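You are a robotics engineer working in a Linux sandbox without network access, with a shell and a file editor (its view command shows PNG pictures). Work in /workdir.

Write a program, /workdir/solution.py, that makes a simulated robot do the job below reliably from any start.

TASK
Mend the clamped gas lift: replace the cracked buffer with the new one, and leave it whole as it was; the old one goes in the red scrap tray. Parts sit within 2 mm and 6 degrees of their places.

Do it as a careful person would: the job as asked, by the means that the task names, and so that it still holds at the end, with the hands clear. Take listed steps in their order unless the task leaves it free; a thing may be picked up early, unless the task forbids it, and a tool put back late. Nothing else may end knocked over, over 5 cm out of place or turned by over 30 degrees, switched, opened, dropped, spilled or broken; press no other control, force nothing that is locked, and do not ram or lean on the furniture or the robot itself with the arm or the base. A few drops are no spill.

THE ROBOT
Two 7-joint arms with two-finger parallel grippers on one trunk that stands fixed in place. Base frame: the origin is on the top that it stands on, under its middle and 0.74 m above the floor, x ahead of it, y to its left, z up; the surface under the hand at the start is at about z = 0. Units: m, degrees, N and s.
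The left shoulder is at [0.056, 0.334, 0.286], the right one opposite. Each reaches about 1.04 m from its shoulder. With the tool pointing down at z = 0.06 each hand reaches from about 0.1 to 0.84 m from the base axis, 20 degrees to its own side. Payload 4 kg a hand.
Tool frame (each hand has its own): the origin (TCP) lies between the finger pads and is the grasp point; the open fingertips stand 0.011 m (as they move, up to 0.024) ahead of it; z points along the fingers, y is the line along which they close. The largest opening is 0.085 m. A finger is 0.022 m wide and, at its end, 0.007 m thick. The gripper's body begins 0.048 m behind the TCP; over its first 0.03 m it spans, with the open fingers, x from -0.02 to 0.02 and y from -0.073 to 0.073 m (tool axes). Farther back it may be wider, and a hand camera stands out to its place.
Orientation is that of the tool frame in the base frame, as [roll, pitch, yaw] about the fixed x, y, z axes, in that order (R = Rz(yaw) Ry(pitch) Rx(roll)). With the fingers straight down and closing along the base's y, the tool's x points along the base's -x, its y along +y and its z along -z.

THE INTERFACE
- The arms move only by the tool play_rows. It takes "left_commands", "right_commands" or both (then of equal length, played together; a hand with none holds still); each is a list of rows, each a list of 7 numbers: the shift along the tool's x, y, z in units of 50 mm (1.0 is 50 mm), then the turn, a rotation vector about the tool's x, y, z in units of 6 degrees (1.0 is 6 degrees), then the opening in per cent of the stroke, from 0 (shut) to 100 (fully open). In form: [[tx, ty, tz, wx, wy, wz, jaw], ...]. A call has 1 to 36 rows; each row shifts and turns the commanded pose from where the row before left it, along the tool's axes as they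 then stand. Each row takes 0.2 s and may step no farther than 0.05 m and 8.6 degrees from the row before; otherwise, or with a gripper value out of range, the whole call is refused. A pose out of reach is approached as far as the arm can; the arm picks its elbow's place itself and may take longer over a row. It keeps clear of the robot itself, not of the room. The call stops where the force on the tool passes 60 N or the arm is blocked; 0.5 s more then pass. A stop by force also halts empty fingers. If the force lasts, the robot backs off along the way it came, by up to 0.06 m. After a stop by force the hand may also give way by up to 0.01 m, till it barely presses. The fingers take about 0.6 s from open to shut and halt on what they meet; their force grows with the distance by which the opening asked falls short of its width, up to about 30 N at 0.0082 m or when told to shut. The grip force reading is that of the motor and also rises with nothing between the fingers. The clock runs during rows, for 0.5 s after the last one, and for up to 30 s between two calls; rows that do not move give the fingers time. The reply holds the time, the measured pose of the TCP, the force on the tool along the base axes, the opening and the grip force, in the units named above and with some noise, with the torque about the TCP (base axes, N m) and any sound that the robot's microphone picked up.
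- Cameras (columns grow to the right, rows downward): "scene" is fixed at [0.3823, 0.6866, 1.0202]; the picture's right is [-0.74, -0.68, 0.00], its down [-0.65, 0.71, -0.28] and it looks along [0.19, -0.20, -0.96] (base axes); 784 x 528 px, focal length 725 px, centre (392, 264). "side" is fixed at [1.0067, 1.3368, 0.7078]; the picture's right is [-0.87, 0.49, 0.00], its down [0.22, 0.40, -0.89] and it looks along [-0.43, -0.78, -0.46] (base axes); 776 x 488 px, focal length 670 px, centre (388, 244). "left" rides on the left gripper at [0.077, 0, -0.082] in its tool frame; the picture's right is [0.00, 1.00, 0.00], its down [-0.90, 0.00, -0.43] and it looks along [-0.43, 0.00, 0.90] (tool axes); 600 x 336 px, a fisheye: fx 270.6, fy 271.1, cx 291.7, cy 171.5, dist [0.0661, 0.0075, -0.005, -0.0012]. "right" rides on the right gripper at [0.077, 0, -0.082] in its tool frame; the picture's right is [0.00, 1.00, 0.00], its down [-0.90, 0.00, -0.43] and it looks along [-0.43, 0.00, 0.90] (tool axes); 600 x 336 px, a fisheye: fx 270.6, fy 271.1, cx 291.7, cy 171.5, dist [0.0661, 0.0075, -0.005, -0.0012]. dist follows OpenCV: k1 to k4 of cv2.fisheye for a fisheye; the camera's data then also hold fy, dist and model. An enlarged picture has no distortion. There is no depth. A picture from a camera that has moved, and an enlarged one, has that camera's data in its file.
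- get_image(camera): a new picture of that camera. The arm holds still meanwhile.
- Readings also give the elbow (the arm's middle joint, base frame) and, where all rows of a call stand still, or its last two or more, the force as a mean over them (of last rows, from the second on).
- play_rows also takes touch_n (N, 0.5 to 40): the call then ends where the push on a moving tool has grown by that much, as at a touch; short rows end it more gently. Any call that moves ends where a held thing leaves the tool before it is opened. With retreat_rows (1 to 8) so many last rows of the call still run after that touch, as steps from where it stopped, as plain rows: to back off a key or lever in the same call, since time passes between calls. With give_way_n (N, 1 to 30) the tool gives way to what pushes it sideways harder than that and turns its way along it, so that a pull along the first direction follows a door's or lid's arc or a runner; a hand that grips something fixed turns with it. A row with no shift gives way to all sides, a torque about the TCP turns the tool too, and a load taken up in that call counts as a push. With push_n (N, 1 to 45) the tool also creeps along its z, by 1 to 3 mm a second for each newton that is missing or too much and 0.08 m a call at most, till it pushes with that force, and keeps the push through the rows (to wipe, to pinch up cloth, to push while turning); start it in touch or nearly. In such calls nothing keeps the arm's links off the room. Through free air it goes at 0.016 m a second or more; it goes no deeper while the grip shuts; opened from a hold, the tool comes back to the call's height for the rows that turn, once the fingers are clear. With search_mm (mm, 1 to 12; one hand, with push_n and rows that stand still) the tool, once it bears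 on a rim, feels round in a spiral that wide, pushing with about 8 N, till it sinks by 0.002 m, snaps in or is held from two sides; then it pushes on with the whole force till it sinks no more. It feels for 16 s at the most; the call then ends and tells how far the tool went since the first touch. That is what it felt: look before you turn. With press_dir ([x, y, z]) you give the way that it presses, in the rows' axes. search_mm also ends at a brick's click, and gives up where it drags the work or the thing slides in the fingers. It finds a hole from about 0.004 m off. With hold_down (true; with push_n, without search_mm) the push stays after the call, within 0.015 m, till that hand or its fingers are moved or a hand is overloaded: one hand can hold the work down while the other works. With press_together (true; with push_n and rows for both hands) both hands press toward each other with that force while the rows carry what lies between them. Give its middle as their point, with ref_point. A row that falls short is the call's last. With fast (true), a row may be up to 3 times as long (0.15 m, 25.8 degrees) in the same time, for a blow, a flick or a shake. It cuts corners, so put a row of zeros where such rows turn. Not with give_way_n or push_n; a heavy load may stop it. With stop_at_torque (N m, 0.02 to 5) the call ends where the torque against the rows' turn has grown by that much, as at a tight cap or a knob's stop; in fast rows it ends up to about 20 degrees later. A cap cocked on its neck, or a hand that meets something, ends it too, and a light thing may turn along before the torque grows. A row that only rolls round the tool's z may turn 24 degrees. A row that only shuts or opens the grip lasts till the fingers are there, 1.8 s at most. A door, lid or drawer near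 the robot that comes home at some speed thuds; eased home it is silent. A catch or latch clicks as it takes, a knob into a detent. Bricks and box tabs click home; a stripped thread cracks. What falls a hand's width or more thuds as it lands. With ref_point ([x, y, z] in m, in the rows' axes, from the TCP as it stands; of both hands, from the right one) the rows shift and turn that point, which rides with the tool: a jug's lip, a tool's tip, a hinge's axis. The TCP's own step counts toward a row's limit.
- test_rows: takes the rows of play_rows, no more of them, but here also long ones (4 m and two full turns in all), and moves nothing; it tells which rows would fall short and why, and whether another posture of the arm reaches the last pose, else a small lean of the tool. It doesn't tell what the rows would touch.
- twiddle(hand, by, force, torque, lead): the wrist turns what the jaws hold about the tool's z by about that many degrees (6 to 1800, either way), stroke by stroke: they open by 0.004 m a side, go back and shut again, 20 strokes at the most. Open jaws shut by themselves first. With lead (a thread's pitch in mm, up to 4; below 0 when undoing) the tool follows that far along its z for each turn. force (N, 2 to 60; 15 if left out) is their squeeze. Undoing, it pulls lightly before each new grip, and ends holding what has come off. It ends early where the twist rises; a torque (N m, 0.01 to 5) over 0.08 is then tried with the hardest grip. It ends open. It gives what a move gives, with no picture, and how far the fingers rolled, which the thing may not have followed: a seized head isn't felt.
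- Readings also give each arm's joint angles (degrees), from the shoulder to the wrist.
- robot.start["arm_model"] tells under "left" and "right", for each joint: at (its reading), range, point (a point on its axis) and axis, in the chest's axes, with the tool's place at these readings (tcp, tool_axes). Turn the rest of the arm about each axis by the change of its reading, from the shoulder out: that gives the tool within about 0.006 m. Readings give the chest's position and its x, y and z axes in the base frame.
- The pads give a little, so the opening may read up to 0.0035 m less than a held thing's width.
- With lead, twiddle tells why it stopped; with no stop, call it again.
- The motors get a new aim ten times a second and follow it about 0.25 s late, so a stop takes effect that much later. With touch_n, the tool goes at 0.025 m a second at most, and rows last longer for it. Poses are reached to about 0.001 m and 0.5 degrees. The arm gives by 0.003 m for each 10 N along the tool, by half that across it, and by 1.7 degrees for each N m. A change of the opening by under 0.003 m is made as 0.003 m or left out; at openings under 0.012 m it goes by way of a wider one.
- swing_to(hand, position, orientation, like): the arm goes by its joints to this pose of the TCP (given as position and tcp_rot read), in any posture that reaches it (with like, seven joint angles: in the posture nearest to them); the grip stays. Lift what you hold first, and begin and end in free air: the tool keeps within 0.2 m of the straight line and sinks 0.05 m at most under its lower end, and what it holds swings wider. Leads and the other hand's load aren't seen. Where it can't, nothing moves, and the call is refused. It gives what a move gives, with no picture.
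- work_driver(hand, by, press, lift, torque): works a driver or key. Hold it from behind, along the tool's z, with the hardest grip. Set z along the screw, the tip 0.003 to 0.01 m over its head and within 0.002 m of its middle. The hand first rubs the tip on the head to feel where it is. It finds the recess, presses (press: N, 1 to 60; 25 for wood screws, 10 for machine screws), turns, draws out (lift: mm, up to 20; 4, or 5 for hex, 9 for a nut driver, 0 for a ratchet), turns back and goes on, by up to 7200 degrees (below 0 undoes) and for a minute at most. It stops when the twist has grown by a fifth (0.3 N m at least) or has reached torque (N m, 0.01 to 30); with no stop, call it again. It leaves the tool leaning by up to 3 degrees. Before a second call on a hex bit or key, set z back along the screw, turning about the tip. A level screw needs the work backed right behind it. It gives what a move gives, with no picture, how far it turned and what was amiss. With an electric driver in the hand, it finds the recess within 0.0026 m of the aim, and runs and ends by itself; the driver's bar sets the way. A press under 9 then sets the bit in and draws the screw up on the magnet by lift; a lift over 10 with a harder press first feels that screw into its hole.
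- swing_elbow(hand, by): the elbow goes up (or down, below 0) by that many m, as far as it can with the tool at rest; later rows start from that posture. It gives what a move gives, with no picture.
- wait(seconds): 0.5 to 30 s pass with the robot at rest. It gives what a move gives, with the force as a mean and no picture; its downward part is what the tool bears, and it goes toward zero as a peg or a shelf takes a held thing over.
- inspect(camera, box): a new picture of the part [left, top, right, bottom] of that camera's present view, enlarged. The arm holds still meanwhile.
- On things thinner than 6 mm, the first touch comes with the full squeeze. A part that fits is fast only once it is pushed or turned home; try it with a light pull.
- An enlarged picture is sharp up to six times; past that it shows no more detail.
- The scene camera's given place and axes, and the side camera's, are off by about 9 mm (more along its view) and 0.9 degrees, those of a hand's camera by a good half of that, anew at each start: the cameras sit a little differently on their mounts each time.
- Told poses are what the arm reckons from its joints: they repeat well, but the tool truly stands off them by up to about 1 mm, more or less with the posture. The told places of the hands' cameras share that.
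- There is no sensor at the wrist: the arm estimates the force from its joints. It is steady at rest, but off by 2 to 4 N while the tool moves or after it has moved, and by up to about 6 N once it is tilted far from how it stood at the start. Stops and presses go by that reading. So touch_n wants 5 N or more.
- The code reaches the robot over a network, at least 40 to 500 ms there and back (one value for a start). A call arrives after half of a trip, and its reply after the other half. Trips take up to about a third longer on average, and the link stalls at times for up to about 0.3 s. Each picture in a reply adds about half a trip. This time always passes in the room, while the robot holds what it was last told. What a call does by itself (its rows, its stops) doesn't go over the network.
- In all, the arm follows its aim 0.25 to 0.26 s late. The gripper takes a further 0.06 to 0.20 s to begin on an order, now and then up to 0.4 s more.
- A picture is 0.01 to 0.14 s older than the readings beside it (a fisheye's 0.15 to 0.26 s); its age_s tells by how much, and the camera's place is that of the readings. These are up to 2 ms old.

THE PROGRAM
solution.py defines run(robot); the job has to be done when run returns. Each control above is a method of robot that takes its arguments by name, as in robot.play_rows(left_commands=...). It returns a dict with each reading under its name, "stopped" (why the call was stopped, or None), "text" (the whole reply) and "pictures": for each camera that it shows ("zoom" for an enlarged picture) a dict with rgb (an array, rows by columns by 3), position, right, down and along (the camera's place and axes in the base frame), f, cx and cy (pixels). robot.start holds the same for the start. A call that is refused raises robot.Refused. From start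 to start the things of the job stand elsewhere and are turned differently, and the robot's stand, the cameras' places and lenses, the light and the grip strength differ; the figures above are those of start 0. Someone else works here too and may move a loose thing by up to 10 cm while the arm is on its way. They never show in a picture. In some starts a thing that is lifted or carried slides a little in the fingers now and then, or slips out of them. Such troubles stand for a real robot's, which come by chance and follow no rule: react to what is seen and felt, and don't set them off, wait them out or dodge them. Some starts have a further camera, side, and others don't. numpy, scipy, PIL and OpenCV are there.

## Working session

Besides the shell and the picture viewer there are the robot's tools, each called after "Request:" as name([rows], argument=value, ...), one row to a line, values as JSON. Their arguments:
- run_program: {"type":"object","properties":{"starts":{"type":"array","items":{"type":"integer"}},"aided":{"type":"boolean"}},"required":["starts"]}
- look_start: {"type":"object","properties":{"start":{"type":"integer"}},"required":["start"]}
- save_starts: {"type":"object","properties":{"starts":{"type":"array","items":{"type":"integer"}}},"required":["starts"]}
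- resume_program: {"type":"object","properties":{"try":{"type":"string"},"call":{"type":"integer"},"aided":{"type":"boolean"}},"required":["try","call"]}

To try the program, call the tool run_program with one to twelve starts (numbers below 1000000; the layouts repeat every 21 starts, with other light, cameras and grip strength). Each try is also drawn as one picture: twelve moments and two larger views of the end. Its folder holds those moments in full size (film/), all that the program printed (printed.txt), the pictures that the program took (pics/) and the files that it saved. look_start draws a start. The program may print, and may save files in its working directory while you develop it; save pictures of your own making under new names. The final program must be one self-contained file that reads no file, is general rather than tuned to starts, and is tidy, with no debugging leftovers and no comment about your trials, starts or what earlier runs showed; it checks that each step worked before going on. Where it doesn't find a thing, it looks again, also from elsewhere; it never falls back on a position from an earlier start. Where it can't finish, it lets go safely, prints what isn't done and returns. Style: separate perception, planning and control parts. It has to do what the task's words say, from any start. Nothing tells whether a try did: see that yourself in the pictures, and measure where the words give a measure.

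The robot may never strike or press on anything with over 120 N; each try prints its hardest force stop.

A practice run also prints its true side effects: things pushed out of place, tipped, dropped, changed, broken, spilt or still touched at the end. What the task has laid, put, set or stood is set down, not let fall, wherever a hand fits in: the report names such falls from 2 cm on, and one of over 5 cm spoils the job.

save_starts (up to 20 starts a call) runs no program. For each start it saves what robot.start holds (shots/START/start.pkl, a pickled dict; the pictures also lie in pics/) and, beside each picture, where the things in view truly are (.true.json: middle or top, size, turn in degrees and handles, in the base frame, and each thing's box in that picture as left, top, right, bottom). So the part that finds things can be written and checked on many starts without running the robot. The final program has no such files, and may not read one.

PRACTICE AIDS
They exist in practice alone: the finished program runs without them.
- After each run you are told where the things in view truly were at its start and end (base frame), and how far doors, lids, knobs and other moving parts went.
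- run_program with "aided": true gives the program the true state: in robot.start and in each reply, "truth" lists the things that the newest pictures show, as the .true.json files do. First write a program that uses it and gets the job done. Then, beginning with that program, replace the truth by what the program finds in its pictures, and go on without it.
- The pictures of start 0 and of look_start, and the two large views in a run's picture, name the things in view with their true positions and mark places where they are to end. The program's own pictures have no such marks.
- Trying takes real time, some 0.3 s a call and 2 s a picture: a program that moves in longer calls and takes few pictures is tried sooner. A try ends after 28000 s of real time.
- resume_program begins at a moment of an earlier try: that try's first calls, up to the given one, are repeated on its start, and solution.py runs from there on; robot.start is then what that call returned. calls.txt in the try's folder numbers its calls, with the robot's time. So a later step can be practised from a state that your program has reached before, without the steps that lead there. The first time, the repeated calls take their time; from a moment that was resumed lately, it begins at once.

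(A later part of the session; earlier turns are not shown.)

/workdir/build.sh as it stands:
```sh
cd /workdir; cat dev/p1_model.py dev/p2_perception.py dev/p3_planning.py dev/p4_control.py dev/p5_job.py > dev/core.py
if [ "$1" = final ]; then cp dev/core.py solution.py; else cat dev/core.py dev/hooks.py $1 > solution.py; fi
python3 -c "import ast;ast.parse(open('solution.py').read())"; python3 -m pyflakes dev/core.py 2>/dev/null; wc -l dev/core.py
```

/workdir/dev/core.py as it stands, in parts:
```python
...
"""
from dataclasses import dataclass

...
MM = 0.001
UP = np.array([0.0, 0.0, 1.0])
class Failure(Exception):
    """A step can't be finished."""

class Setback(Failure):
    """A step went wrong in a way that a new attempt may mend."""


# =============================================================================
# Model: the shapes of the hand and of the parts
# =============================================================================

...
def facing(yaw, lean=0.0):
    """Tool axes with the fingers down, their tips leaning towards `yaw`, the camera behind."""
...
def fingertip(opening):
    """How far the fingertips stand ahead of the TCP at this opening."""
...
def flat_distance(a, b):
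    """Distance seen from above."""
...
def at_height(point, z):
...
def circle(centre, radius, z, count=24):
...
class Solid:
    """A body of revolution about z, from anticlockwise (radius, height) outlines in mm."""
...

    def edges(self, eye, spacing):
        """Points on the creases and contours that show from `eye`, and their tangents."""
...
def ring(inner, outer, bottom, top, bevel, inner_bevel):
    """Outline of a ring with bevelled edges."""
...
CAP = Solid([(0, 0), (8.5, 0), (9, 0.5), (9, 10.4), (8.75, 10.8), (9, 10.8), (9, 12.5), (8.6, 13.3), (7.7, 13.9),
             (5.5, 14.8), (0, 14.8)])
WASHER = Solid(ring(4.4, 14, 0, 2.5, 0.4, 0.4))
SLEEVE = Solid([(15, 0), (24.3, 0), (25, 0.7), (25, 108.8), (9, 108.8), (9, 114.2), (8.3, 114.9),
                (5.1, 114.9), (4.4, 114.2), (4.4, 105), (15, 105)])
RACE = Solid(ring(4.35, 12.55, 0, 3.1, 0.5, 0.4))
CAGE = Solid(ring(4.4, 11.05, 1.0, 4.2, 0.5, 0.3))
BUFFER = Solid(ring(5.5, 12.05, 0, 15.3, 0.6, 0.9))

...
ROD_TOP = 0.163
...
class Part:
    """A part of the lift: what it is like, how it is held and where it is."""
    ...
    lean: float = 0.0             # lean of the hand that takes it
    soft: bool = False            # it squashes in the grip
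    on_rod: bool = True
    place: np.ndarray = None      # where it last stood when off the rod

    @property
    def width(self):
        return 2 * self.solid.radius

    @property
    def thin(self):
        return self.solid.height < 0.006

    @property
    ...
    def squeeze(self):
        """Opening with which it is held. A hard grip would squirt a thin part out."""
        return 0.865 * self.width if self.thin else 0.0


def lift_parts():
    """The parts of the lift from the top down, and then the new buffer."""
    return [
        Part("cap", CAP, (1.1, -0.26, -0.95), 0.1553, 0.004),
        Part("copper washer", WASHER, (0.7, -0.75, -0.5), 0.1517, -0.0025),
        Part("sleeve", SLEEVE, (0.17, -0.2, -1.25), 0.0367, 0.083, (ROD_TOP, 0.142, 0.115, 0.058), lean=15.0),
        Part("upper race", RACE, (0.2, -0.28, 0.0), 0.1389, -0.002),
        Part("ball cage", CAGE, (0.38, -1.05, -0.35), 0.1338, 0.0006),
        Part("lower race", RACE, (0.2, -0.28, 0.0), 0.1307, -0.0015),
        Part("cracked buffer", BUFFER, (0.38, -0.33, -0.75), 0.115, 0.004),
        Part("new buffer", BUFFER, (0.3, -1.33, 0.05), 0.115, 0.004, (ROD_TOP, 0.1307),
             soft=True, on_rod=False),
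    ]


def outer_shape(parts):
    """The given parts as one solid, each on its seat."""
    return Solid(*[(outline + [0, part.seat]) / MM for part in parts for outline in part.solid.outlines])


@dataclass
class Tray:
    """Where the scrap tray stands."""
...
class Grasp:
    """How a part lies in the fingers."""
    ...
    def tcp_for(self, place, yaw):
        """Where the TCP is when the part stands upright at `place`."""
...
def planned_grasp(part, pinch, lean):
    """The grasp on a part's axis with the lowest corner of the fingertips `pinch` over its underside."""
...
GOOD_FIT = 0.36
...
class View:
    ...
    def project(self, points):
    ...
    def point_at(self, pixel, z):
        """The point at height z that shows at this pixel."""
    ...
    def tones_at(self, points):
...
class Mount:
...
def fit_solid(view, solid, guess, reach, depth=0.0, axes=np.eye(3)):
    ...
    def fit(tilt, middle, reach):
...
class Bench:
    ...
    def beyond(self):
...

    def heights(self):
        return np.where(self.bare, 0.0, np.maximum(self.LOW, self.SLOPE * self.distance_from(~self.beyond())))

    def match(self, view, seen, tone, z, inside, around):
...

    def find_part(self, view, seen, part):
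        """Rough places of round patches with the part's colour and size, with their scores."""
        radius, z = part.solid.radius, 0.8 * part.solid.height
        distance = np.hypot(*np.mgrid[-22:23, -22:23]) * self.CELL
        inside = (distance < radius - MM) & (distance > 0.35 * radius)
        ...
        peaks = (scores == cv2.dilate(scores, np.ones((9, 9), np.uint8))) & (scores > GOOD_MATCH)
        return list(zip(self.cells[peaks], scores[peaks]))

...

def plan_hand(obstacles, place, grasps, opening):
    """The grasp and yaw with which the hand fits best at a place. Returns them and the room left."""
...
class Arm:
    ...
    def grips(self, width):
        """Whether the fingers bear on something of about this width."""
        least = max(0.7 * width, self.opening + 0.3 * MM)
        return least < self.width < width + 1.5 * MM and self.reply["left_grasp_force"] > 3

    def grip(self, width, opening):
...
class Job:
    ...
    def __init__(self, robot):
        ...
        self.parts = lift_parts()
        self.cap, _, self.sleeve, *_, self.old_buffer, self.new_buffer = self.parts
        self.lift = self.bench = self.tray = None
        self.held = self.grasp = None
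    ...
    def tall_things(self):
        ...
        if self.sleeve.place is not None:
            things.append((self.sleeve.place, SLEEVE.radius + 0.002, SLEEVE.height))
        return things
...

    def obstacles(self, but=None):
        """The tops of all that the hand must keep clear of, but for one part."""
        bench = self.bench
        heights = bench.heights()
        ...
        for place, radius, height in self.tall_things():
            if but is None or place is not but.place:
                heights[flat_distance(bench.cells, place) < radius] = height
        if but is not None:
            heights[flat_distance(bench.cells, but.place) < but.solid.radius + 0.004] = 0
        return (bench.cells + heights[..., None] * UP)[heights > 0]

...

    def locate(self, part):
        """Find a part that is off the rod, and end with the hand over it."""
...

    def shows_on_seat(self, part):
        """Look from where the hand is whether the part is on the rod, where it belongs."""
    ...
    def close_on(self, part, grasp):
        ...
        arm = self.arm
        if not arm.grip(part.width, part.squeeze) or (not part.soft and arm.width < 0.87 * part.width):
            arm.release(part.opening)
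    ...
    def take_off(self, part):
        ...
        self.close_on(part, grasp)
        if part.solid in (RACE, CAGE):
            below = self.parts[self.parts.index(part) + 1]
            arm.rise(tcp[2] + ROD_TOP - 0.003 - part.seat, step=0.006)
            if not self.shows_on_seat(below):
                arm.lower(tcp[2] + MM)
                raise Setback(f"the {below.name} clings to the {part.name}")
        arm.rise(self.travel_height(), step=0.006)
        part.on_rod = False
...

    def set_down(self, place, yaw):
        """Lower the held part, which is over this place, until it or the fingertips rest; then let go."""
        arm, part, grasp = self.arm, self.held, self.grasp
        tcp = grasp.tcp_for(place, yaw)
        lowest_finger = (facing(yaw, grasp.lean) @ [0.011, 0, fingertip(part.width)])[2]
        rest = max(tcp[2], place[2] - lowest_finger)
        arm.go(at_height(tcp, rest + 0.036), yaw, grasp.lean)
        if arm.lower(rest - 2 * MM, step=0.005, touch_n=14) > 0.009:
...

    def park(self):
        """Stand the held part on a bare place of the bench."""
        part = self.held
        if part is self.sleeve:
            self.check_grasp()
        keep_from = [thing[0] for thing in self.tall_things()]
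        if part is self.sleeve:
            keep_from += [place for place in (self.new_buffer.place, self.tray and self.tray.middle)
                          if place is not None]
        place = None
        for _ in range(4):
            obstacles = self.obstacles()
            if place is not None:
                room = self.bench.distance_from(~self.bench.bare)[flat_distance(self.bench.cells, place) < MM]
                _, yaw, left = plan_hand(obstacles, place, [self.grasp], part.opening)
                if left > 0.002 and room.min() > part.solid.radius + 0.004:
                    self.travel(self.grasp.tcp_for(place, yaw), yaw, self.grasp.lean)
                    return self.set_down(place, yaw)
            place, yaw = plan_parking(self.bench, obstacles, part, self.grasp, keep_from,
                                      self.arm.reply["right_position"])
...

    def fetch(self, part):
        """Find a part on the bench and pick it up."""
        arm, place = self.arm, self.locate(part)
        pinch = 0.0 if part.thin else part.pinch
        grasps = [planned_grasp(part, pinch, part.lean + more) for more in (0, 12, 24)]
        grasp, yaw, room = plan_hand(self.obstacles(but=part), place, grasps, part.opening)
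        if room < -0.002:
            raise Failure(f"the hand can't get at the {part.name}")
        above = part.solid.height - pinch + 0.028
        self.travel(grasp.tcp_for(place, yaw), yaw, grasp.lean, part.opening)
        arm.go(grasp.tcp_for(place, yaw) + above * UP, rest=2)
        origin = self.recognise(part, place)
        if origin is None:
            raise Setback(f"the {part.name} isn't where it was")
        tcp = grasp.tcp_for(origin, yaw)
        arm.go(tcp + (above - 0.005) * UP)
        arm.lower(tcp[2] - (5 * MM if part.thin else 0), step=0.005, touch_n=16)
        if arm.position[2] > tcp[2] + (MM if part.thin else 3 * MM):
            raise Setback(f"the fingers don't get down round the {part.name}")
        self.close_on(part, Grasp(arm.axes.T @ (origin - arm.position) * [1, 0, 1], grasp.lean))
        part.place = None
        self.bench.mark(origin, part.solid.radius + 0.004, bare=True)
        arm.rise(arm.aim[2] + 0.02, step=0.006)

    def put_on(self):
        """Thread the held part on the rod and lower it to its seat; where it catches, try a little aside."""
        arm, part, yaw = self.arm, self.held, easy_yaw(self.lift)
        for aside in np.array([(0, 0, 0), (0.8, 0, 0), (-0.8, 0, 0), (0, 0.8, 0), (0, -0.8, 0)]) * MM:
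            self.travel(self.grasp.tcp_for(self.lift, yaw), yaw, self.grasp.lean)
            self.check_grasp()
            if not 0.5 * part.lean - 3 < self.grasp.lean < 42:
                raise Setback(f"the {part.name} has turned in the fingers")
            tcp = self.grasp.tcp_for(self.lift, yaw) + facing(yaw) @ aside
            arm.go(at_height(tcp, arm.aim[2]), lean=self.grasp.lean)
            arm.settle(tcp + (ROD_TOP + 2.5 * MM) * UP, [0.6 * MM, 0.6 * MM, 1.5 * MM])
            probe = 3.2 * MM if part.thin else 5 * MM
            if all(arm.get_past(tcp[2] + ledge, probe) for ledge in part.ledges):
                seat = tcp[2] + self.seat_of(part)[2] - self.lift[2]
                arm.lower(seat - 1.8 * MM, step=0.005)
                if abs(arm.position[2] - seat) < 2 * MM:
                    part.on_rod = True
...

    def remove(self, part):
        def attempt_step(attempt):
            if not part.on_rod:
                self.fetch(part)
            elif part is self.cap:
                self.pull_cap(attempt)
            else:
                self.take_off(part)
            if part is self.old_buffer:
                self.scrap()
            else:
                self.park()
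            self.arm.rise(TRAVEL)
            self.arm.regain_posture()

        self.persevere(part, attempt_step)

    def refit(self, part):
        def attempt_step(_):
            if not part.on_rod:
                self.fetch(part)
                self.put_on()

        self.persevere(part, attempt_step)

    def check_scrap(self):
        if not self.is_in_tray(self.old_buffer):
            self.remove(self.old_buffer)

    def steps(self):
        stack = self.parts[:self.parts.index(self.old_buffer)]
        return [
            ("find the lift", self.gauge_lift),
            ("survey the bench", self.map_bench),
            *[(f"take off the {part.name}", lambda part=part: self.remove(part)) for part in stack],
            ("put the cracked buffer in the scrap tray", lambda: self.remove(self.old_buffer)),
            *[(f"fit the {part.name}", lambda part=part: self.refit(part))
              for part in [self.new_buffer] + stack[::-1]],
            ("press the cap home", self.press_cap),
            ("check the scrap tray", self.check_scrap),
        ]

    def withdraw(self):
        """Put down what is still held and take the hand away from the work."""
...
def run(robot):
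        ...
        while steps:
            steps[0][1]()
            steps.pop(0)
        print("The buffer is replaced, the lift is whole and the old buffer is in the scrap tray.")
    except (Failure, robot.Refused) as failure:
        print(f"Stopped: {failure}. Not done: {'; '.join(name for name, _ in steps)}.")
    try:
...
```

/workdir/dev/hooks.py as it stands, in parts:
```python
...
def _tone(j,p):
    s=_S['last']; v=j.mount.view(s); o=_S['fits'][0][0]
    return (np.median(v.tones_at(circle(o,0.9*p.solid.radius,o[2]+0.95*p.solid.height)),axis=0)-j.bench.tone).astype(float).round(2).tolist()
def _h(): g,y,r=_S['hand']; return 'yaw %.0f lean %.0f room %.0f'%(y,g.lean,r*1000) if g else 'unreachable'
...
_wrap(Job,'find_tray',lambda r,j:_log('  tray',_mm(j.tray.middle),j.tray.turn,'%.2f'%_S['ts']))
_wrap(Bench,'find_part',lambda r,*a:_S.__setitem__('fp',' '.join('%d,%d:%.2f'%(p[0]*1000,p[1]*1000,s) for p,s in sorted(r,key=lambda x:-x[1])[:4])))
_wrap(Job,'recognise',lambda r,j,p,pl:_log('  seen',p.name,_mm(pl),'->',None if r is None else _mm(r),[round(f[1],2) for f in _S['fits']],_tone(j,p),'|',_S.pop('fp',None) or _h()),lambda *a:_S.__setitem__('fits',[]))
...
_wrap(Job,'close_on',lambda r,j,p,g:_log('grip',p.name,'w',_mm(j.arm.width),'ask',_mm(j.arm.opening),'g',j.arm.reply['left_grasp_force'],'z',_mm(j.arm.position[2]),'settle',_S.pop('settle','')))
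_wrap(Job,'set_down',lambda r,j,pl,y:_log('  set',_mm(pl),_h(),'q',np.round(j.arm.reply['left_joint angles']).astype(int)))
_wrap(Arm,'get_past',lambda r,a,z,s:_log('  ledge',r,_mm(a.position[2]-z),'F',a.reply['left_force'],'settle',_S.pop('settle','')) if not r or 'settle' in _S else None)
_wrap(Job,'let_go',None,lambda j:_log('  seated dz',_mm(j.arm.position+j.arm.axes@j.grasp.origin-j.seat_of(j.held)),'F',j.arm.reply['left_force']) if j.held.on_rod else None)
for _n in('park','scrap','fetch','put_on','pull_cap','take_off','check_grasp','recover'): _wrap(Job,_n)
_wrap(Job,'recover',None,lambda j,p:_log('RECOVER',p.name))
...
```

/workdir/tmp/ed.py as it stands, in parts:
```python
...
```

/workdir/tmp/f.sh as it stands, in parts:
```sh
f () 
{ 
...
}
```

```bash
cd /workdir/tmp; cat > e1.py <<'E'
from ed import *
# ---------------- model
sub(m,'''class Setback(Failure):
    """A step went wrong in a way that a new attempt may mend."""
''','''class Setback(Failure):
    """A step went wrong in a way that a new attempt may mend."""


class Missing(Failure):
    """A part is nowhere to be seen."""
''')
sub(m,'''BUFFER = Solid(ring(5.5''','''LADEN_RACE = Solid(ring(4.35, 12.55, 0, 3.1, 0.5, 0.4), ring(4.4, 11.05, 4.1, 7.3, 0.5, 0.3))
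BUFFER = Solid(ring(5.5''')
sub(m,'''    soft: bool = False            # it squashes in the grip
''','''    soft: bool = False            # it squashes in the grip
    stand: "Part" = None          # a narrower part to rest it on, so that the fingers reach well round it
''')
sub(m,'''        return self.solid.height < 0.006
''','''        return self.solid.height < 0.008
''')
sub(m,"0.865 * self.width","0.83 * self.width")
s=open(m).read()
a=s.index("def lift_parts():"); b=s.index("def outer_shape")
s=s[:a]+'''def lift_parts():
    """The parts of the lift from the top down, the new buffer, and two parts that are handled as one.

    The ball cage tends to cling to the lower race, so it is left lying on it.
    """
    steel, brass = (0.2, -0.28, 0.0), (0.38, -1.05, -0.35)
    cap = Part("cap", CAP, (1.1, -0.26, -0.95), 0.1553, 0.004)
    sleeve = Part("sleeve", SLEEVE, (0.17, -0.2, -1.25), 0.0367, 0.083, (ROD_TOP, 0.142, 0.115, 0.058), lean=15.0)
    return [
        cap,
        Part("copper washer", WASHER, (0.7, -0.75, -0.5), 0.1517, -0.0025, stand=cap),
        sleeve,
        Part("upper race", RACE, steel, 0.1389, -0.002),
        Part("ball cage", CAGE, brass, 0.1338, 0.0006),
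        Part("lower race", RACE, steel, 0.1307, -0.0015),
        Part("cracked buffer", BUFFER, (0.38, -0.33, -0.75), 0.115, 0.004),
        Part("new buffer", BUFFER, (0.3, -1.33, 0.05), 0.115, 0.004, (ROD_TOP, 0.1307), soft=True, on_rod=False),
        Part("lower race with the ball cage", LADEN_RACE, brass, 0.1307, -0.0015, stand=sleeve),
    ]


'''+s[b:]
open(m,'w').write(s)
sub(m,'''    def edges(self, eye, spacing):''','''    def top_face(self, origin):
        """Points that show the colour of its top."""
        return circle(origin, 0.9 * self.outlines[-1][:, 0].max(), origin[2] + 0.95 * self.height)

    def edges(self, eye, spacing):''')
# ---------------- perception
sub(p,'''    def heights(self):
        return np.where(self.bare, 0.0, np.maximum(self.LOW, self.SLOPE * self.distance_from(~self.beyond())))
''','''    def heights(self):
        return np.where(self.bare, 0.0, np.maximum(self.LOW, self.SLOPE * self.distance_from(~self.beyond())))
''')
sub(p,'''    def find_part(self, view, seen, part):
        """Rough places of round patches with the part's colour and size, with their scores."""
        radius, z = part.solid.radius, 0.8 * part.solid.height
''','''    def find_part(self, view, seen, part, level=0.0):
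        """Rough places of round patches with the part's colour and size, `level` above the bench, and their scores."""
        radius, z = part.solid.radius, level + 0.8 * part.solid.height
''')
sub(p,"return list(zip(self.cells[peaks], scores[peaks]))","return list(zip(self.cells[peaks] + level * UP, scores[peaks]))")
sub(m,'''    @property
    def opening(self):''','''    @property
    def levels(self):
        """The heights above the bench at which it may stand."""
        return [0.0] if self.stand is None else [0.0, self.stand.solid.height]

    @property
    def opening(self):''')
# ---------------- control
sub(c,'''        least = max(0.7 * width, self.opening + 0.3 * MM)
        return least < self.width < width + 1.5 * MM and self.reply["left_grasp_force"] > 3
''','''        least = max(0.65 * width, self.opening + 0.7 * MM)
        return least < self.width < width + 1.5 * MM and self.reply["left_grasp_force"] > 1.2
''')
# ---------------- job
sub(j,'''        self.cap, _, self.sleeve, *_, self.old_buffer, self.new_buffer = self.parts
''','''        (self.cap, self.washer, self.sleeve, self.upper_race, self.cage, self.lower_race,
         self.old_buffer, self.new_buffer, self.laden_race) = self.parts
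''')
sub(j,"SLEEVE.radius + 0.002, SLEEVE.height))","SLEEVE.radius + 0.002, SLEEVE.height + LADEN_RACE.height))")
sub(j,'''    def obstacles(self, but=None):
        """The tops of all that the hand must keep clear of, but for one part."""
''','''    def obstacles(self, *but):
        """The tops of all that the hand must keep clear of, but for the given parts."""
''')
sub(j,'''            if but is None or place is not but.place:
                heights[flat_distance(bench.cells, place) < radius] = height
        if but is not None:
            heights[flat_distance(bench.cells, but.place) < but.solid.radius + 0.004] = 0
''','''            heights[flat_distance(bench.cells, place) < radius] = height
        for part in but:
            heights[flat_distance(bench.cells, part.place) < part.solid.radius + 0.004] = 0
''')
s=open(j).read()
a=s.index("    def locate(self, part):"); b=s.index("    def shows_on_seat")
s=s[:a]+'''    def is_on_stand(self, part):
        return part.stand is not None and part.place[2] > self.bench.z + 0.7 * part.stand.solid.height

    def locate(self, part):
        """Find a part that is off the rod, and end with the hand over it."""
        others = [other.place for other in self.parts if other not in (part, part.stand) and other.place is not None]
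        for _ in range(3):
            known = part.place
            for view, seen in self.search_poses(known):
                finds = [find for level in part.levels for find in self.bench.find_part(view, seen, part, level)]
                finds.sort(key=lambda find: (0 if known is None else flat_distance(find[0], known)) - find[1])
                places = [place for place, _ in finds if all(flat_distance(place, other) > 0.012 for other in others)]
                if known is not None and flat_distance(known, self.arm.position) < 0.04:
                    places.insert(0, known)
                looks = (self.recognise(part, place) for place in places[:4])
                place = next((origin for origin in looks if origin is not None), None)
                if place is not None:
                    break
            else:
                break
            part.place = place
            if self.is_on_stand(part):
                part.stand.place = at_height(place, self.bench.z)
            if flat_distance(place, self.arm.position) < 0.04:
                top = place[2] + part.solid.height - self.bench.z
                self.bench.bare |= self.bench.shadow(view.position, place, part.solid.radius + 0.003, top)
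                self.bench.mark(place, part.solid.radius + MM, bare=False)
                return place
        raise Missing(f"the {part.name} wasn't found")

    def recognise(self, part, place):
        """Where exactly the part stands, if it is what a close look at this place shows."""
        solid = part.solid
        view = self.mount.view(self.close_look(solid, place, 0.010, top=0.05))
        top = view.project(place + solid.height * UP)
        guesses = [view.point_at(top, self.bench.z + level + solid.height) - solid.height * UP for level in part.levels]
        origin, score = max((fit_solid(view, solid, guess, 0.009) for guess in guesses), key=lambda fit: fit[1])
        if score < 1.25 * GOOD_FIT:
            raised = fit_solid(view, solid, guesses[0] + 0.006 * UP, 0.012, 0.008)
            if raised[1] > score + 0.08 and raised[0][2] > self.bench.z + 1.5 * MM:
                origin, score = raised
        tone = np.median(view.tones_at(solid.top_face(origin)), axis=0) - self.bench.tone
        unlike = {other: np.linalg.norm((tone - other.tone) * [1, 1, 0.4]) for other in self.parts}
        return origin if score > GOOD_FIT and unlike[part] < min(unlike.values()) + 0.15 else None

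'''+s[b:]
open(j,'w').write(s)
sub(j,"arm.width < 0.87 * part.width","arm.width < 0.895 * part.width")
sub(j,'''        if part.solid in (RACE, CAGE):
            below = self.parts[self.parts.index(part) + 1]
            arm.rise(tcp[2] + ROD_TOP - 0.003 - part.seat, step=0.006)
            if not self.shows_on_seat(below):
                arm.lower(tcp[2] + MM)
                raise Setback(f"the {below.name} clings to the {part.name}")
''','''        if part is self.upper_race:
            arm.rise(tcp[2] + ROD_TOP - 0.003 - part.seat, step=0.006)
            if not self.shows_on_seat(self.cage):
                arm.lower(tcp[2] + MM)
                raise Setback(f"the {self.cage.name} clings to the {part.name}")
''')
sub(j,'''    def set_down(self, place, yaw):
        """Lower the held part, which is over this place, until it or the fingertips rest; then let go."""
        arm, part, grasp = self.arm, self.held, self.grasp
        tcp = grasp.tcp_for(place, yaw)
        lowest_finger = (facing(yaw, grasp.lean) @ [0.011, 0, fingertip(part.width)])[2]
        rest = max(tcp[2], place[2] - lowest_finger)
        arm.go(''','''    def set_down(self, place, yaw, floor=None):
        """Take the held part to this place, lower it until it rests, or the fingertips on the floor, and let go."""
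        arm, part, grasp = self.arm, self.held, self.grasp
        tcp = grasp.tcp_for(place, yaw)
        lowest_finger = (facing(yaw, grasp.lean) @ [0.011, 0, fingertip(part.width)])[2]
        rest = max(tcp[2], (place[2] if floor is None else floor) - lowest_finger)
        self.travel(tcp, yaw, grasp.lean)
        arm.go(''')
sub(j,'''    def park(self):
        """Stand the held part on a bare place of the bench."""
        part = self.held
        if part is self.sleeve:
''','''    def park(self):
        """Rest the held part on its stand if it has one and there is room, else on the bench."""
        part, stand = self.held, self.held.stand
        if stand is not None:
            place = self.locate(stand) + stand.solid.height * UP
            _, yaw, room = plan_hand(self.obstacles(stand), place, [self.grasp], part.opening)
            if room > 0:
                return self.set_down(place, yaw, floor=self.bench.z)
        self.park_on_bench()

    def park_on_bench(self):
        """Stand the held part on a bare place of the bench."""
        part = self.held
        if part is self.sleeve:
''')
sub(j,'''                    self.travel(self.grasp.tcp_for(place, yaw), yaw, self.grasp.lean)
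                    return self.set_down(place, yaw)
''','''                    return self.set_down(place, yaw)
''')
sub(j,'''        self.travel(self.grasp.tcp_for(place, yaw), yaw, self.grasp.lean)
        self.set_down(place, yaw)
        if not self.is_in_tray''','''        self.set_down(place, yaw)
        if not self.is_in_tray''')
s=open(j).read()
a=s.index("    def fetch(self, part):"); b=s.index("    def put_on")
s=s[:a]+'''    def fetch(self, part):
        """Find a part on the bench or on its stand and pick it up."""
        arm, place = self.arm, self.locate(part)
        propped = self.is_on_stand(part)
        flat = part.thin and not propped
        pinch = 0.0 if flat else part.pinch
        grasps = [planned_grasp(part, pinch, part.lean + more) for more in (0, 12, 24)]
        obstacles = self.obstacles(part, part.stand) if propped else self.obstacles(part)
        grasp, yaw, room = plan_hand(obstacles, place, grasps, part.opening)
        if room < -0.002:
            obstacles = obstacles[~self.bench.lies_beyond(obstacles)]
            grasp, yaw, room = plan_hand(obstacles, place, grasps, part.opening)
        if room < -0.002:
            raise Failure(f"the hand can't get at the {part.name}")
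        above = part.solid.height - pinch + 0.028
        self.travel(grasp.tcp_for(place, yaw), yaw, grasp.lean, part.opening)
        arm.go(grasp.tcp_for(place, yaw) + above * UP, rest=2)
        origin = self.recognise(part, place)
        if origin is None or abs(origin[2] - place[2]) > 0.008:
            raise Setback(f"the {part.name} isn't where it was")
        arm.go(grasp.tcp_for(origin, yaw) + (above - 0.005) * UP)
        self.reach_round(part, origin, grasp, yaw, flat)
        if flat and arm.width > 0.96 * part.width:  # held at its widest, a low ring has too little hold
            for other in (yaw - 22, yaw + 22):
                if fits(obstacles, grasp.tcp_for(origin, other), other, grasp.lean, part.opening):
                    self.let_go()
                    arm.go(grasp.tcp_for(origin, other) + 2 * MM * UP, other)
                    self.reach_round(part, origin, grasp, other, flat)
                    break
        part.place = None
        if not propped:
            self.bench.mark(origin, part.solid.radius + 0.004, bare=True)
        arm.rise(arm.aim[2] + 0.02, step=0.006)

    def reach_round(self, part, origin, grasp, yaw, flat):
        """Lower the open fingers round a part, onto the bench if it lies flat there, and close them."""
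        arm, tcp = self.arm, grasp.tcp_for(origin, yaw)
        arm.lower(tcp[2] - (5 * MM if flat else 0), step=0.005, touch_n=16)
        if arm.position[2] > tcp[2] + (MM if flat else 3 * MM):
            raise Setback(f"the fingers don't get down round the {part.name}")
        self.close_on(part, Grasp(arm.axes.T @ (origin - arm.position) * [1, 0, 1], grasp.lean))

'''+s[b:]
a=s.index("    def remove(self, part):"); b=s.index("    def withdraw")
s=s[:a]+'''    def remove(self, part):
        """Take a part off the rod and put it away. One that was dropped is left where it lies."""
        def attempt_step(attempt):
            if part is self.cap and part.on_rod:
                self.pull_cap(attempt)
            elif part.on_rod:
                self.take_off(part)
            elif part is self.old_buffer:
                self.fetch(part)
            else:
                return self.locate(part)
            if part is self.old_buffer:
                self.scrap()
            else:
                self.park()
            self.arm.rise(TRAVEL)
            self.arm.regain_posture()

        self.persevere(part, attempt_step)

    def refit(self, part):
        def attempt_step(_):
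            if not part.on_rod:
                self.fetch(part)
                self.put_on()

        self.persevere(part, attempt_step)

    def as_one_or_singly(self, step, *singles):
        """Do a step with the lower race and the cage as one; if they have come apart, with one after the other."""
        try:
            step(self.laden_race)
        except Missing:
            self.laden_race.place = None
            for part in singles:
                part.on_rod = self.is_on_seat(part)
                step(part)

    def check_scrap(self):
        if not self.is_in_tray(self.old_buffer):
            self.remove(self.old_buffer)

    def steps(self):
        """The steps in their order: name, method and arguments."""
        upper_parts = [self.cap, self.washer, self.sleeve, self.upper_race]
        return [
            ("find the lift", self.gauge_lift),
            ("survey the bench", self.map_bench),
            *[(f"take off the {part.name}", self.remove, part) for part in upper_parts],
            ("take off the cage and the lower race", self.as_one_or_singly, self.remove, self.cage, self.lower_race),
            ("put the cracked buffer in the scrap tray", self.remove, self.old_buffer),
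            ("fit the new buffer", self.refit, self.new_buffer),
            ("fit the lower race and the cage", self.as_one_or_singly, self.refit, self.lower_race, self.cage),
            *[(f"fit the {part.name}", self.refit, part) for part in upper_parts[::-1]],
            ("press the cap home", self.press_cap),
            ("check the scrap tray", self.check_scrap),
        ]

'''+s[b:]
open(j,'w').write(s)
sub(j,'''            steps[0][1]()
''','''            _, method, *arguments = steps[0]
            method(*arguments)
''')
sub(j,"'; '.join(name for name, _ in steps)","'; '.join(step[0] for step in steps)")
sub(p,'''    def heights(self):
''','''    def lies_beyond(self, points):
        rows, columns = np.round((points - self.cells[0, 0])[:, :2] / self.CELL).astype(int).T
        return self.beyond()[rows, columns]

    def heights(self):
''')
sub(pl,'''def plan_hand(obstacles''','''def fits(obstacles, tcp, yaw, lean, opening):
    """Whether the hand can take this pose without winding up the wrist or touching anything."""
    return (easy_yaw(tcp) - 310 < yaw < easy_yaw(tcp) + 2 and comfortable(tcp, yaw, lean)
            and room_for_hand(obstacles, tcp, yaw, lean, opening) > -0.002)


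def plan_hand(obstacles''')
sub(h,"circle(o,0.9*p.solid.radius,o[2]+0.95*p.solid.height)","p.solid.top_face(o)")
sub(h,"o=_S['fits'][0][0]","o=max(_S['fits'],key=lambda f:f[1])[0]")
sub(h,"lambda r,j,pl,y:_log('  set'","lambda r,j,pl,y,**k:_log('  set'")
sub(h,"_wrap(Bench,'find_part',lambda r,*a:_S.__setitem__('fp',' '.join(","_wrap(Bench,'find_part',lambda r,*a:_S.__setitem__('fp',(_S.get('fp','')+' / ' if len(a)>4 and a[4] else '')+' '.join(")
sub(h,"'check_grasp','recover')","'check_grasp','recover','reach_round')")
E
python3 e1.py; cd ..; sh build.sh; awk 'length>120' dev/core.py
```

```text
1437 dev/core.py
```

```bash
cd /workdir/tmp; cat > e2.py <<'E'
from ed import *
sub(j,'''        if stand is not None:
            place = self.locate(stand) + stand.solid.height * UP
            _, yaw, room = plan_hand(self.obstacles(stand), place, [self.grasp], part.opening)
            if room > 0:
                return self.set_down(place, yaw, floor=self.bench.z)
''','''        if stand is not None:
            with suppress(Missing):
                place = self.locate(stand) + stand.solid.height * UP
                _, yaw, room = plan_hand(self.obstacles(stand), place, [self.grasp], part.opening)
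                if room > 0:
                    return self.set_down(place, yaw, floor=self.bench.z)
''')
sub(m,"from dataclasses import dataclass","from contextlib import suppress\nfrom dataclasses import dataclass")
E
python3 e2.py; cd ..; sh build.sh
```

```text
1439 dev/core.py
```

Request:
run_program(starts=[5,6,7,15,16,18], aided=true)

```text
start 5: the program ran to its end; ended at 488 s after 282 calls; force stops 0; side effects: none; picture: runs/048_start5/film.png
truly, at the start (base frame, m): new buffer middle [0.48, 0.482, 0.008], turned 168.0 degrees; outer sleeve middle [0.708, 0.508, 0.094], turned -135.0 degrees; copper washer middle [0.708, 0.508, 0.153], turned -135.0 degrees; retaining cap middle [0.708, 0.508, 0.163], turned -135.0 degrees; scrap tray top [0.582, 0.401, 0.004], turned -130.0 degrees; red scrap tray middle [0.582, 0.401, 0.013], turned -130.0 degrees
truly, at the end (base frame, m): new buffer middle [0.708, 0.508, 0.123], turned 29.0 degrees; outer sleeve middle [0.707, 0.508, 0.094], turned -140.0 degrees; copper washer middle [0.708, 0.509, 0.153], turned -134.0 degrees; retaining cap middle [0.708, 0.508, 0.163], turned 139.0 degrees; cracked buffer middle [0.582, 0.401, 0.012], turned -158.0 degrees; scrap tray top [0.582, 0.401, 0.004], turned -130.0 degrees; red scrap tray middle [0.582, 0.401, 0.013], turned -130.0 degrees; leaflet middle [0.686, 0.275, 0.133], turned -135.0 degrees

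start 6: the program ran to its end; ended at 468 s after 291 calls; force stops 0; side effects: none; picture: runs/048_start6/film.png
truly, at the start (base frame, m): new buffer middle [0.645, 0.654, 0.008], turned 101.0 degrees; outer sleeve middle [0.708, 0.508, 0.094], turned -135.0 degrees; copper washer middle [0.708, 0.508, 0.153], turned -135.0 degrees; retaining cap middle [0.708, 0.508, 0.163], turned -135.0 degrees; scrap tray top [0.474, 0.346, 0.004], turned -135.0 degrees; red scrap tray middle [0.474, 0.346, 0.013], turned -135.0 degrees
truly, at the end (base frame, m): new buffer middle [0.708, 0.509, 0.123], turned -167.0 degrees; outer sleeve middle [0.707, 0.509, 0.094], turned -135.0 degrees; copper washer middle [0.708, 0.509, 0.153], turned -135.0 degrees; retaining cap middle [0.708, 0.508, 0.163], turned -120.0 degrees; cracked buffer middle [0.476, 0.344, 0.012], turned -163.0 degrees; scrap tray top [0.474, 0.346, 0.004], turned -135.0 degrees; red scrap tray middle [0.474, 0.346, 0.013], turned -135.0 degrees; leaflet middle [0.727, 0.286, 0.133], turned -132.0 degrees

start 7: the program ran to its end; ended at 396 s after 279 calls; force stops 0; side effects: none; picture: runs/048_start7/film.png
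truly, at the start (base frame, m): new buffer middle [0.55, 0.52, 0.008], turned -170.0 degrees; outer sleeve middle [0.708, 0.508, 0.094], turned -135.0 degrees; copper washer middle [0.708, 0.508, 0.153], turned -135.0 degrees; retaining cap middle [0.708, 0.508, 0.163], turned -135.0 degrees; scrap tray top [0.475, 0.346, 0.004], turned -135.0 degrees; red scrap tray middle [0.475, 0.346, 0.013], turned -135.0 degrees
truly, at the end (base frame, m): new buffer middle [0.708, 0.508, 0.123], turned -146.0 degrees; outer sleeve middle [0.708, 0.508, 0.094], turned -136.0 degrees; copper washer middle [0.708, 0.509, 0.153], turned -119.0 degrees; retaining cap middle [0.708, 0.508, 0.163], turned -120.0 degrees; cracked buffer middle [0.476, 0.344, 0.012], turned -148.0 degrees; scrap tray top [0.475, 0.346, 0.004], turned -135.0 degrees; red scrap tray middle [0.475, 0.346, 0.013], turned -135.0 degrees; leaflet middle [0.701, 0.256, 0.133], turned -135.0 degrees

start 15: the program ran to its end; ended at 491 s after 246 calls; force stops 0; side effects: none; picture: runs/048_start15/film.png
truly, at the start (base frame, m): new buffer middle [0.494, 0.481, 0.008], turned -172.0 degrees; outer sleeve middle [0.708, 0.508, 0.094], turned -135.0 degrees; copper washer middle [0.708, 0.508, 0.153], turned -135.0 degrees; retaining cap middle [0.708, 0.508, 0.163], turned -135.0 degrees; scrap tray top [0.581, 0.409, 0.004], turned -68.0 degrees
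truly, at the end (base frame, m): new buffer middle [0.708, 0.508, 0.123], turned 79.0 degrees; bearing race middle [0.708, 0.509, 0.133], turned -132.0 degrees; ball cage middle [0.708, 0.508, 0.137], turned -133.0 degrees; bearing race middle [0.607, 0.404, 0.006], turned 165.0 degrees; outer sleeve middle [0.424, 0.296, 0.058], turned -156.0 degrees; copper washer middle [0.568, 0.536, 0.016], turned -129.0 degrees; retaining cap middle [0.568, 0.536, 0.007], turned 140.0 degrees; cracked buffer middle [0.582, 0.406, 0.012], turned 82.0 degrees; scrap tray top [0.583, 0.409, 0.004], turned -69.0 degrees; red scrap tray middle [0.583, 0.409, 0.013], turned -69.0 degrees; leaflet middle [0.73, 0.265, 0.133], turned -137.0 degrees

start 16: the program ran to its end; ended at 500 s after 281 calls; force stops 0; side effects: none; picture: runs/048_start16/film.png
truly, at the start (base frame, m): new buffer middle [0.615, 0.599, 0.008], turned -61.0 degrees; outer sleeve middle [0.673, 0.473, 0.094], turned -135.0 degrees; copper washer middle [0.673, 0.473, 0.153], turned -135.0 degrees; retaining cap middle [0.673, 0.473, 0.163], turned -135.0 degrees; scrap tray top [0.504, 0.351, 0.004], turned 63.0 degrees; leaflet middle [0.659, 0.225, 0.133], turned -130.0 degrees; red scrap tray middle [0.504, 0.351, 0.013], turned 63.0 degrees
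truly, at the end (base frame, m): new buffer middle [0.673, 0.473, 0.123], turned -75.0 degrees; outer sleeve middle [0.672, 0.473, 0.094], turned -135.0 degrees; copper washer middle [0.673, 0.473, 0.153], turned -135.0 degrees; retaining cap middle [0.673, 0.473, 0.163], turned 133.0 degrees; cracked buffer middle [0.505, 0.351, 0.012], turned -146.0 degrees; scrap tray top [0.504, 0.351, 0.004], turned 63.0 degrees; red scrap tray middle [0.504, 0.351, 0.013], turned 63.0 degrees; leaflet middle [0.659, 0.225, 0.133], turned -130.0 degrees

start 18: the program ran to its end; ended at 450 s after 284 calls; force stops 0; side effects: none; picture: runs/048_start18/film.png
truly, at the start (base frame, m): new buffer middle [0.661, 0.393, 0.008], turned -88.0 degrees; outer sleeve middle [0.708, 0.508, 0.094], turned -135.0 degrees; copper washer middle [0.708, 0.508, 0.153], turned -135.0 degrees; retaining cap middle [0.708, 0.508, 0.163], turned -135.0 degrees; scrap tray top [0.549, 0.509, 0.004], turned 153.0 degrees
truly, at the end (base frame, m): new buffer middle [0.708, 0.509, 0.123], turned -48.0 degrees; outer sleeve middle [0.708, 0.509, 0.094], turned -136.0 degrees; copper washer middle [0.708, 0.509, 0.153], turned -134.0 degrees; retaining cap middle [0.708, 0.508, 0.163], turned -136.0 degrees; cracked buffer middle [0.55, 0.508, 0.012], turned 125.0 degrees; scrap tray top [0.549, 0.509, 0.004], turned 153.0 degrees; red scrap tray middle [0.549, 0.509, 0.013], turned 153.0 degrees; leaflet middle [0.76, 0.288, 0.133], turned -135.0 degrees
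```

```bash
cd /workdir; for r in runs/048_*; do echo $r; grep -E 'SETBACK|REFUS|False|calls|Stop|could|thud|None' $r/printed.txt | cut -c1-200; done; . tmp/f.sh; f 048_start15 40 260
```

```text
runs/048_start15
[142]   ledge False 0.1 F [-2.4, -0.5, 7.7] settle 
[194]    ! play_rows heard: thud stopped in row 5 (left hand): the held thing left the tool; the commanded pose is now the measured one p [626.1 483.2 205.5] F [-0.1, -0.1, 0.1] w 0.0207 q [  -8   43 
[194] SETBACK in move : it left the fingers p [626.1 483.2 205.5] aim [626.1 483.2 205.5] w 0.0207 q [  -8   43   14   63  -10   76 -151]
[199]   seen upper race [626.1 483.2   1.5] -> None [0.07, 0.07] [-0.0, -0.0, -0.22] | 606,402:0.67 750,738:0.49 698,464:0.38 720,552:0.35
[208] SETBACK in reach_round : the fingers don't get down round the upper race p [604.1 403.1  28. ] aim [603.4 403.6  20.6] w 0.0352 q [-18  52 -19  83  20  48 -23]
[217] SETBACK in reach_round : the fingers don't get down round the upper race p [602.8 403.6  27.9] aim [602.2 403.3  20.6] w 0.0352 q [-19  52 -19  84  20  48 -23]
[226] SETBACK in reach_round : the fingers don't get down round the upper race p [603.3 403.5  27.9] aim [603.3 403.5  27.9] w 0.0348 q [-19  52 -19  84  20  48 -23]
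[235] SETBACK in reach_round : the fingers don't get down round the upper race p [605.  403.1  28. ] aim [604.3 403.5  20.6] w 0.0352 q [-18  52 -18  83  20  48 -22]
[244] SETBACK in reach_round : the fingers don't get down round the upper race p [606.1 403.3  27.8] aim [605.1 403.3  20.6] w 0.0352 q [-18  52 -19  83  20  48 -23]
Stopped: upper race: the fingers don't get down round the upper race. Not done: fit the upper race; fit the sleeve; fit the copper washer; fit the cap; press the cap home; check the scrap tray.
calls 246 pics 54 cpu 14 real 613
runs/048_start16
calls 281 pics 54 cpu 15 real 662
runs/048_start18
calls 284 pics 54 cpu 16 real 600
runs/048_start5
calls 282 pics 54 cpu 16 real 643
runs/048_start6
[137]   ledge False -0.4 F [-2.5, -1.7, 7.7] settle 
calls 291 pics 55 cpu 16 real 645
runs/048_start7
calls 279 pics 54 cpu 15 real 562
[46]   set [568.4 536.1   1.5] yaw -105 lean 12 room 12
[51] grip copper washer w 27.8 ask 23.2 g 19.2 z 174.2 settle [-0.3 -0.4  0.3]/2
[55]   seen cap [568.4 536.1   1.5] -> [568.6 535.6   1.5] [0.68] [0.94, -0.2, -1.03]
[60]   set [568.6 535.6  16.3] yaw -1 lean 0 room 12
[65] grip sleeve w 49.6 ask 0.0 g 38.9 z 145.3 settle [-0.4 -0.1 -0.6]/2
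[67]   grasp [ 27.    0.  102.7] -> [ 27.2  -0.  103.8] lean 15.0->15.4 score 0.61 w 49.6
[73]   set [424.4 296.1   1.5] yaw -28 lean 15 room 12
[80] grip upper race w 24.8 ask 20.8 g 17.9 z 162.4 settle [-0.3  0.3  0.5]/4
[82]   seat ball cage True [ 0.4 -0.3] 0.47
[90]   set [454.4 428.1   1.5] yaw -84 lean 0 room 12
[95] grip lower race with the ball cage w 24.8 ask 20.8 g 18.7 z 155.2 settle [-0.4  0.1 -0.3]/2
[99]   seen sleeve [424.4 296.1   1.5] -> [423.7 295.5   1.5] [0.48] [0.16, -0.2, -1.2]
[104]   set [423.7 295.5 116.4] yaw -28 lean 0 room 12
[109] grip cracked buffer w 23.7 ask 0.0 g 39.4 z 145.1 settle [ 0.1 -0.2 -0.1]/2
[112]   tray [582.4 408.1   1.5] 110 0.71
[117]   set [582.4 408.1   5.5] yaw -149 lean 0 room 12
[120]   tray [582.4 408.1   1.5] 110 0.65
[121]   intray True [582.3 407.3   5.5] 0.57
[124]   seen new buffer [492.4 480.1   1.5] -> [494.2 480.8   1.5] [0.67] [0.3, -1.34, 0.12]
[128]   seen new buffer [494.2 480.8   1.5] -> [494.6 480.7   1.5] [0.66] [0.3, -1.18, 0.07] | yaw -258 lean 0 room 12
[131] grip new buffer w 19.6 ask 0.0 g 38.4 z 29.9 settle 
[136]   grasp [-0.3  0.  28. ] -> [ 0.1 -0.  28. ] lean 0.0->0.4 score 0.48 w 19.6
[140]   ledge True -4.8 F [0.3, 0.2, 0.2] settle [-0.4 -0.4 -0.2]/2
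[142]   ledge False 0.1 F [-2.4, -0.5, 7.7] settle 
[145]   grasp [ 0.1 -0.  28. ] -> [-0.1 -0.  28. ] lean 0.4->0.4 score 0.49 w 24.1
[153]   ledge True -5.0 F [-0.8, -0.9, 0.4] settle [-0.3  0.2  0.6]/6
[156]   seated dz [-0.1 -0.2  0.5] F [-0.2, -0.7, 5.6]
[160]   seat new buffer True [ 0.3 -0.4] 0.54
[163]   seen lower race with the ball cage [423.7 295.5 116.4] -> [423.2 295.5 116.4] [0.31, 0.72] [0.4, -1.17, -0.4]
[166]   seen lower race with the ball cage [423.2 295.5 116.4] -> [423.6 295.5 116.4] [0.31, 0.71] [0.39, -1.18, -0.28] | yaw -28 lean 0 room 12
[169] grip lower race with the ball cage w 24.4 ask 20.8 g 18.7 z 139.3 settle 
[173]   grasp [ 0.1 -0.  22.8] -> [-0.7 -0.  23.7] lean 0.0->0.0 score 0.58 w 24.4
[177]   ledge True -3.5 F [1.5, -2.5, 0.1] settle [ 0.2 -0.3 -0. ]/2
[178]   seated dz [0.4 0.1 0.1] F [1.1, -0.5, 3.4]
[182]   seat lower race with the ball cage True [ 0.1 -0.2] 0.49
[185]   seen upper race [454.4 428.1   1.5] -> [454.3 429.    1.5] [0.59] [0.14, -0.2, -0.13]
[188]   seen upper race [454.3 429.    1.5] -> [454.3 429.    1.5] [0.59] [0.15, -0.23, -0.09] | yaw -9 lean 0 room 12
[191] grip upper race w 23.3 ask 20.8 g 18.2 z 24.7 settle 
[194]    ! play_rows heard: thud stopped in row 5 (left hand): the held thing left the tool p [626.1 483.2 205.5] F [-0.1, -0.1, 0.1] w 0.0207
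[194] SETBACK in move : it left the fingers p [626.1 483.2 205.5] aim [626.1 483.2 205.5] w 0.0207
[194] RECOVER upper race
[199]   seen upper race [626.1 483.2   1.5] -> None [0.07, 0.07] [-0.0, -0.0, -0.22]
[200]   seen upper race [606.4 402.1   1.5] -> [606.4 402.8   1.5] [0.72] [0.16, -0.22, -0.04] | yaw -9 lean 0 room 12
[203]   seen upper race [606.4 402.8   1.5] -> [606.5 403.8   1.5] [0.68] [0.16, -0.22, -0.17]
[206]   seen upper race [606.5 403.8   1.5] -> [603.4 403.6   1.5] [0.55] [0.11, -0.11, 0.19] | yaw -165 lean 0 room -0
[208] SETBACK in reach_round : the fingers don't get down round the upper race p [604.1 403.1  28. ] aim [603.4 403.6  20.6] w 0.0352
[208] RECOVER upper race
[212]   seen upper race [606.5 403.8   1.5] -> [605.5 403.6   1.5] [0.68] [0.17, -0.22, -0.17]
[215]   seen upper race [605.5 403.6   1.5] -> [602.2 403.3   1.5] [0.54] [0.11, -0.1, 0.21] | yaw -165 lean 0 room 0
[217] SETBACK in reach_round : the fingers don't get down round the upper race p [602.8 403.6  27.9] aim [602.2 403.3  20.6] w 0.0352
[217] RECOVER upper race
[221]   seen upper race [605.5 403.6   1.5] -> [606.2 403.8   1.5] [0.68] [0.16, -0.22, -0.14]
[224]   seen upper race [606.2 403.8   1.5] -> [603.  403.6   1.5] [0.55] [0.11, -0.1, 0.13] | yaw -165 lean 0 room -0
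[226]    ! play_rows stopped in row 8 (left hand): the force on the tool changed by as much as was asked; the commanded pose now li p [603.3 403.5  27
[226] SETBACK in reach_round : the fingers don't get down round the upper race p [603.3 403.5  27.9] aim [603.3 403.5  27.9] w 0.0348
[226] RECOVER upper race
[230]   seen upper race [606.2 403.8   1.5] -> [607.5 403.7   1.5] [0.68] [0.16, -0.23, -0.2]
[233]   seen upper race [607.5 403.7   1.5] -> [604.3 403.5   1.5] [0.55] [0.11, -0.1, 0.2] | yaw -165 lean 0 room -1
[235] SETBACK in reach_round : the fingers don't get down round the upper race p [605.  403.1  28. ] aim [604.3 403.5  20.6] w 0.0352
[235] RECOVER upper race
[239]   seen upper race [607.5 403.7   1.5] -> [608.3 403.6   1.5] [0.68] [0.16, -0.22, -0.22]
[242]   seen upper race [608.3 403.6   1.5] -> [605.1 403.3   1.5] [0.55] [0.11, -0.1, 0.23] | yaw -165 lean 0 room -2
[244] SETBACK in reach_round : the fingers don't get down round the upper race p [606.1 403.3  27.8] aim [605.1 403.3  20.6] w 0.0352
```

```bash
cd /workdir; python3 tmp/mv.py 048; grep -h -E 'grip (upper|lower|copper)|grasp .* w 2[3-7]|seat (lower|copper)|seated' runs/048_start{5,6,7,16,18}/printed.txt | cut -c1-130 | grep -B0 -A3 'lower race.*z 13' | head -60; grep -h 'grip upper.* z 2' runs/048*/printed.txt
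```

```text
048_start15 []
048_start16 []
048_start18 []
048_start5 []
048_start6 []
048_start7 []
[153] grip lower race with the ball cage w 24.8 ask 20.8 g 17.9 z 138.0 settle 
[157]   grasp [ 0.4  0.  23.2] -> [-0.1  0.  23. ] lean 0.0->0.0 score 0.70 w 24.8
[162]   seated dz [0.4 0.2 0.2] F [-2.2, 0.3, 3.7]
[166]   seat lower race with the ball cage True [0.2 0.3] 0.57
--
[160] grip lower race with the ball cage w 24.7 ask 20.8 g 17.6 z 136.4 settle 
[164]   grasp [ 0.3 -0.  21.7] -> [-1.3 -0.  24.4] lean 0.0->-1.9 score 0.59 w 24.7
[169]   seated dz [ 1.4 -0.3 -1.1] F [4.2, 1.8, 2.2]
[173]   seat lower race with the ball cage True [0.  0.2] 0.51
--
[154] grip lower race with the ball cage w 24.8 ask 20.8 g 19.8 z 138.2 settle 
[158]   grasp [-0.1  0.  22.6] -> [-0.9  0.  23.6] lean 0.0->0.0 score 0.65 w 24.8
[163]   seated dz [ 0.2 -0.1 -0.7] F [2.3, 1.3, -0.4]
[167]   seat lower race with the ball cage True [0.5 0.3] 0.55
--
[153] grip lower race with the ball cage w 24.4 ask 20.8 g 20.5 z 137.5 settle 
[157]   grasp [-0.3 -0.  22.7] -> [-0.5 -0.  23.6] lean 0.0->-0.4 score 0.62 w 24.4
[162]   seated dz [ 0.6 -0.  -0.6] F [-1.3, 0.5, 3.6]
[166]   seat lower race with the ball cage True [ 0.2 -0. ] 0.56
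--
[153] grip lower race with the ball cage w 24.8 ask 20.8 g 18.2 z 137.6 settle 
[157]   grasp [ 0.4 -0.  22.5] -> [-1.8 -0.  24.6] lean 0.0->-1.9 score 0.59 w 24.8
[162]   seated dz [-0.6  0.1 -1.6] F [-4.2, 0.1, 0.6]
[166]   seat lower race with the ball cage True [0.6 0. ] 0.54
[191] grip upper race w 23.3 ask 20.8 g 18.2 z 24.7 settle 
[175] grip upper race w 24.4 ask 20.8 g 6.3 z 23.4 settle 
[179] grip upper race w 24.4 ask 20.8 g 20.5 z 23.6 settle 
[175] grip upper race w 24.8 ask 20.8 g 17.6 z 23.8 settle 
[179] grip upper race w 23.2 ask 20.8 g 18.3 z 24.0 settle 
[175] grip upper race w 24.8 ask 20.8 g 21.3 z 23.8 settle 
[179] grip upper race w 23.2 ask 20.8 g 18.1 z 23.9 settle 
[182] grip upper race w 24.3 ask 20.8 g 17.4 z 23.6 settle 
[186] grip upper race w 23.9 ask 20.8 g 17.9 z 23.5 settle 
[176] grip upper race w 23.1 ask 20.8 g 19.5 z 24.1 settle 
```

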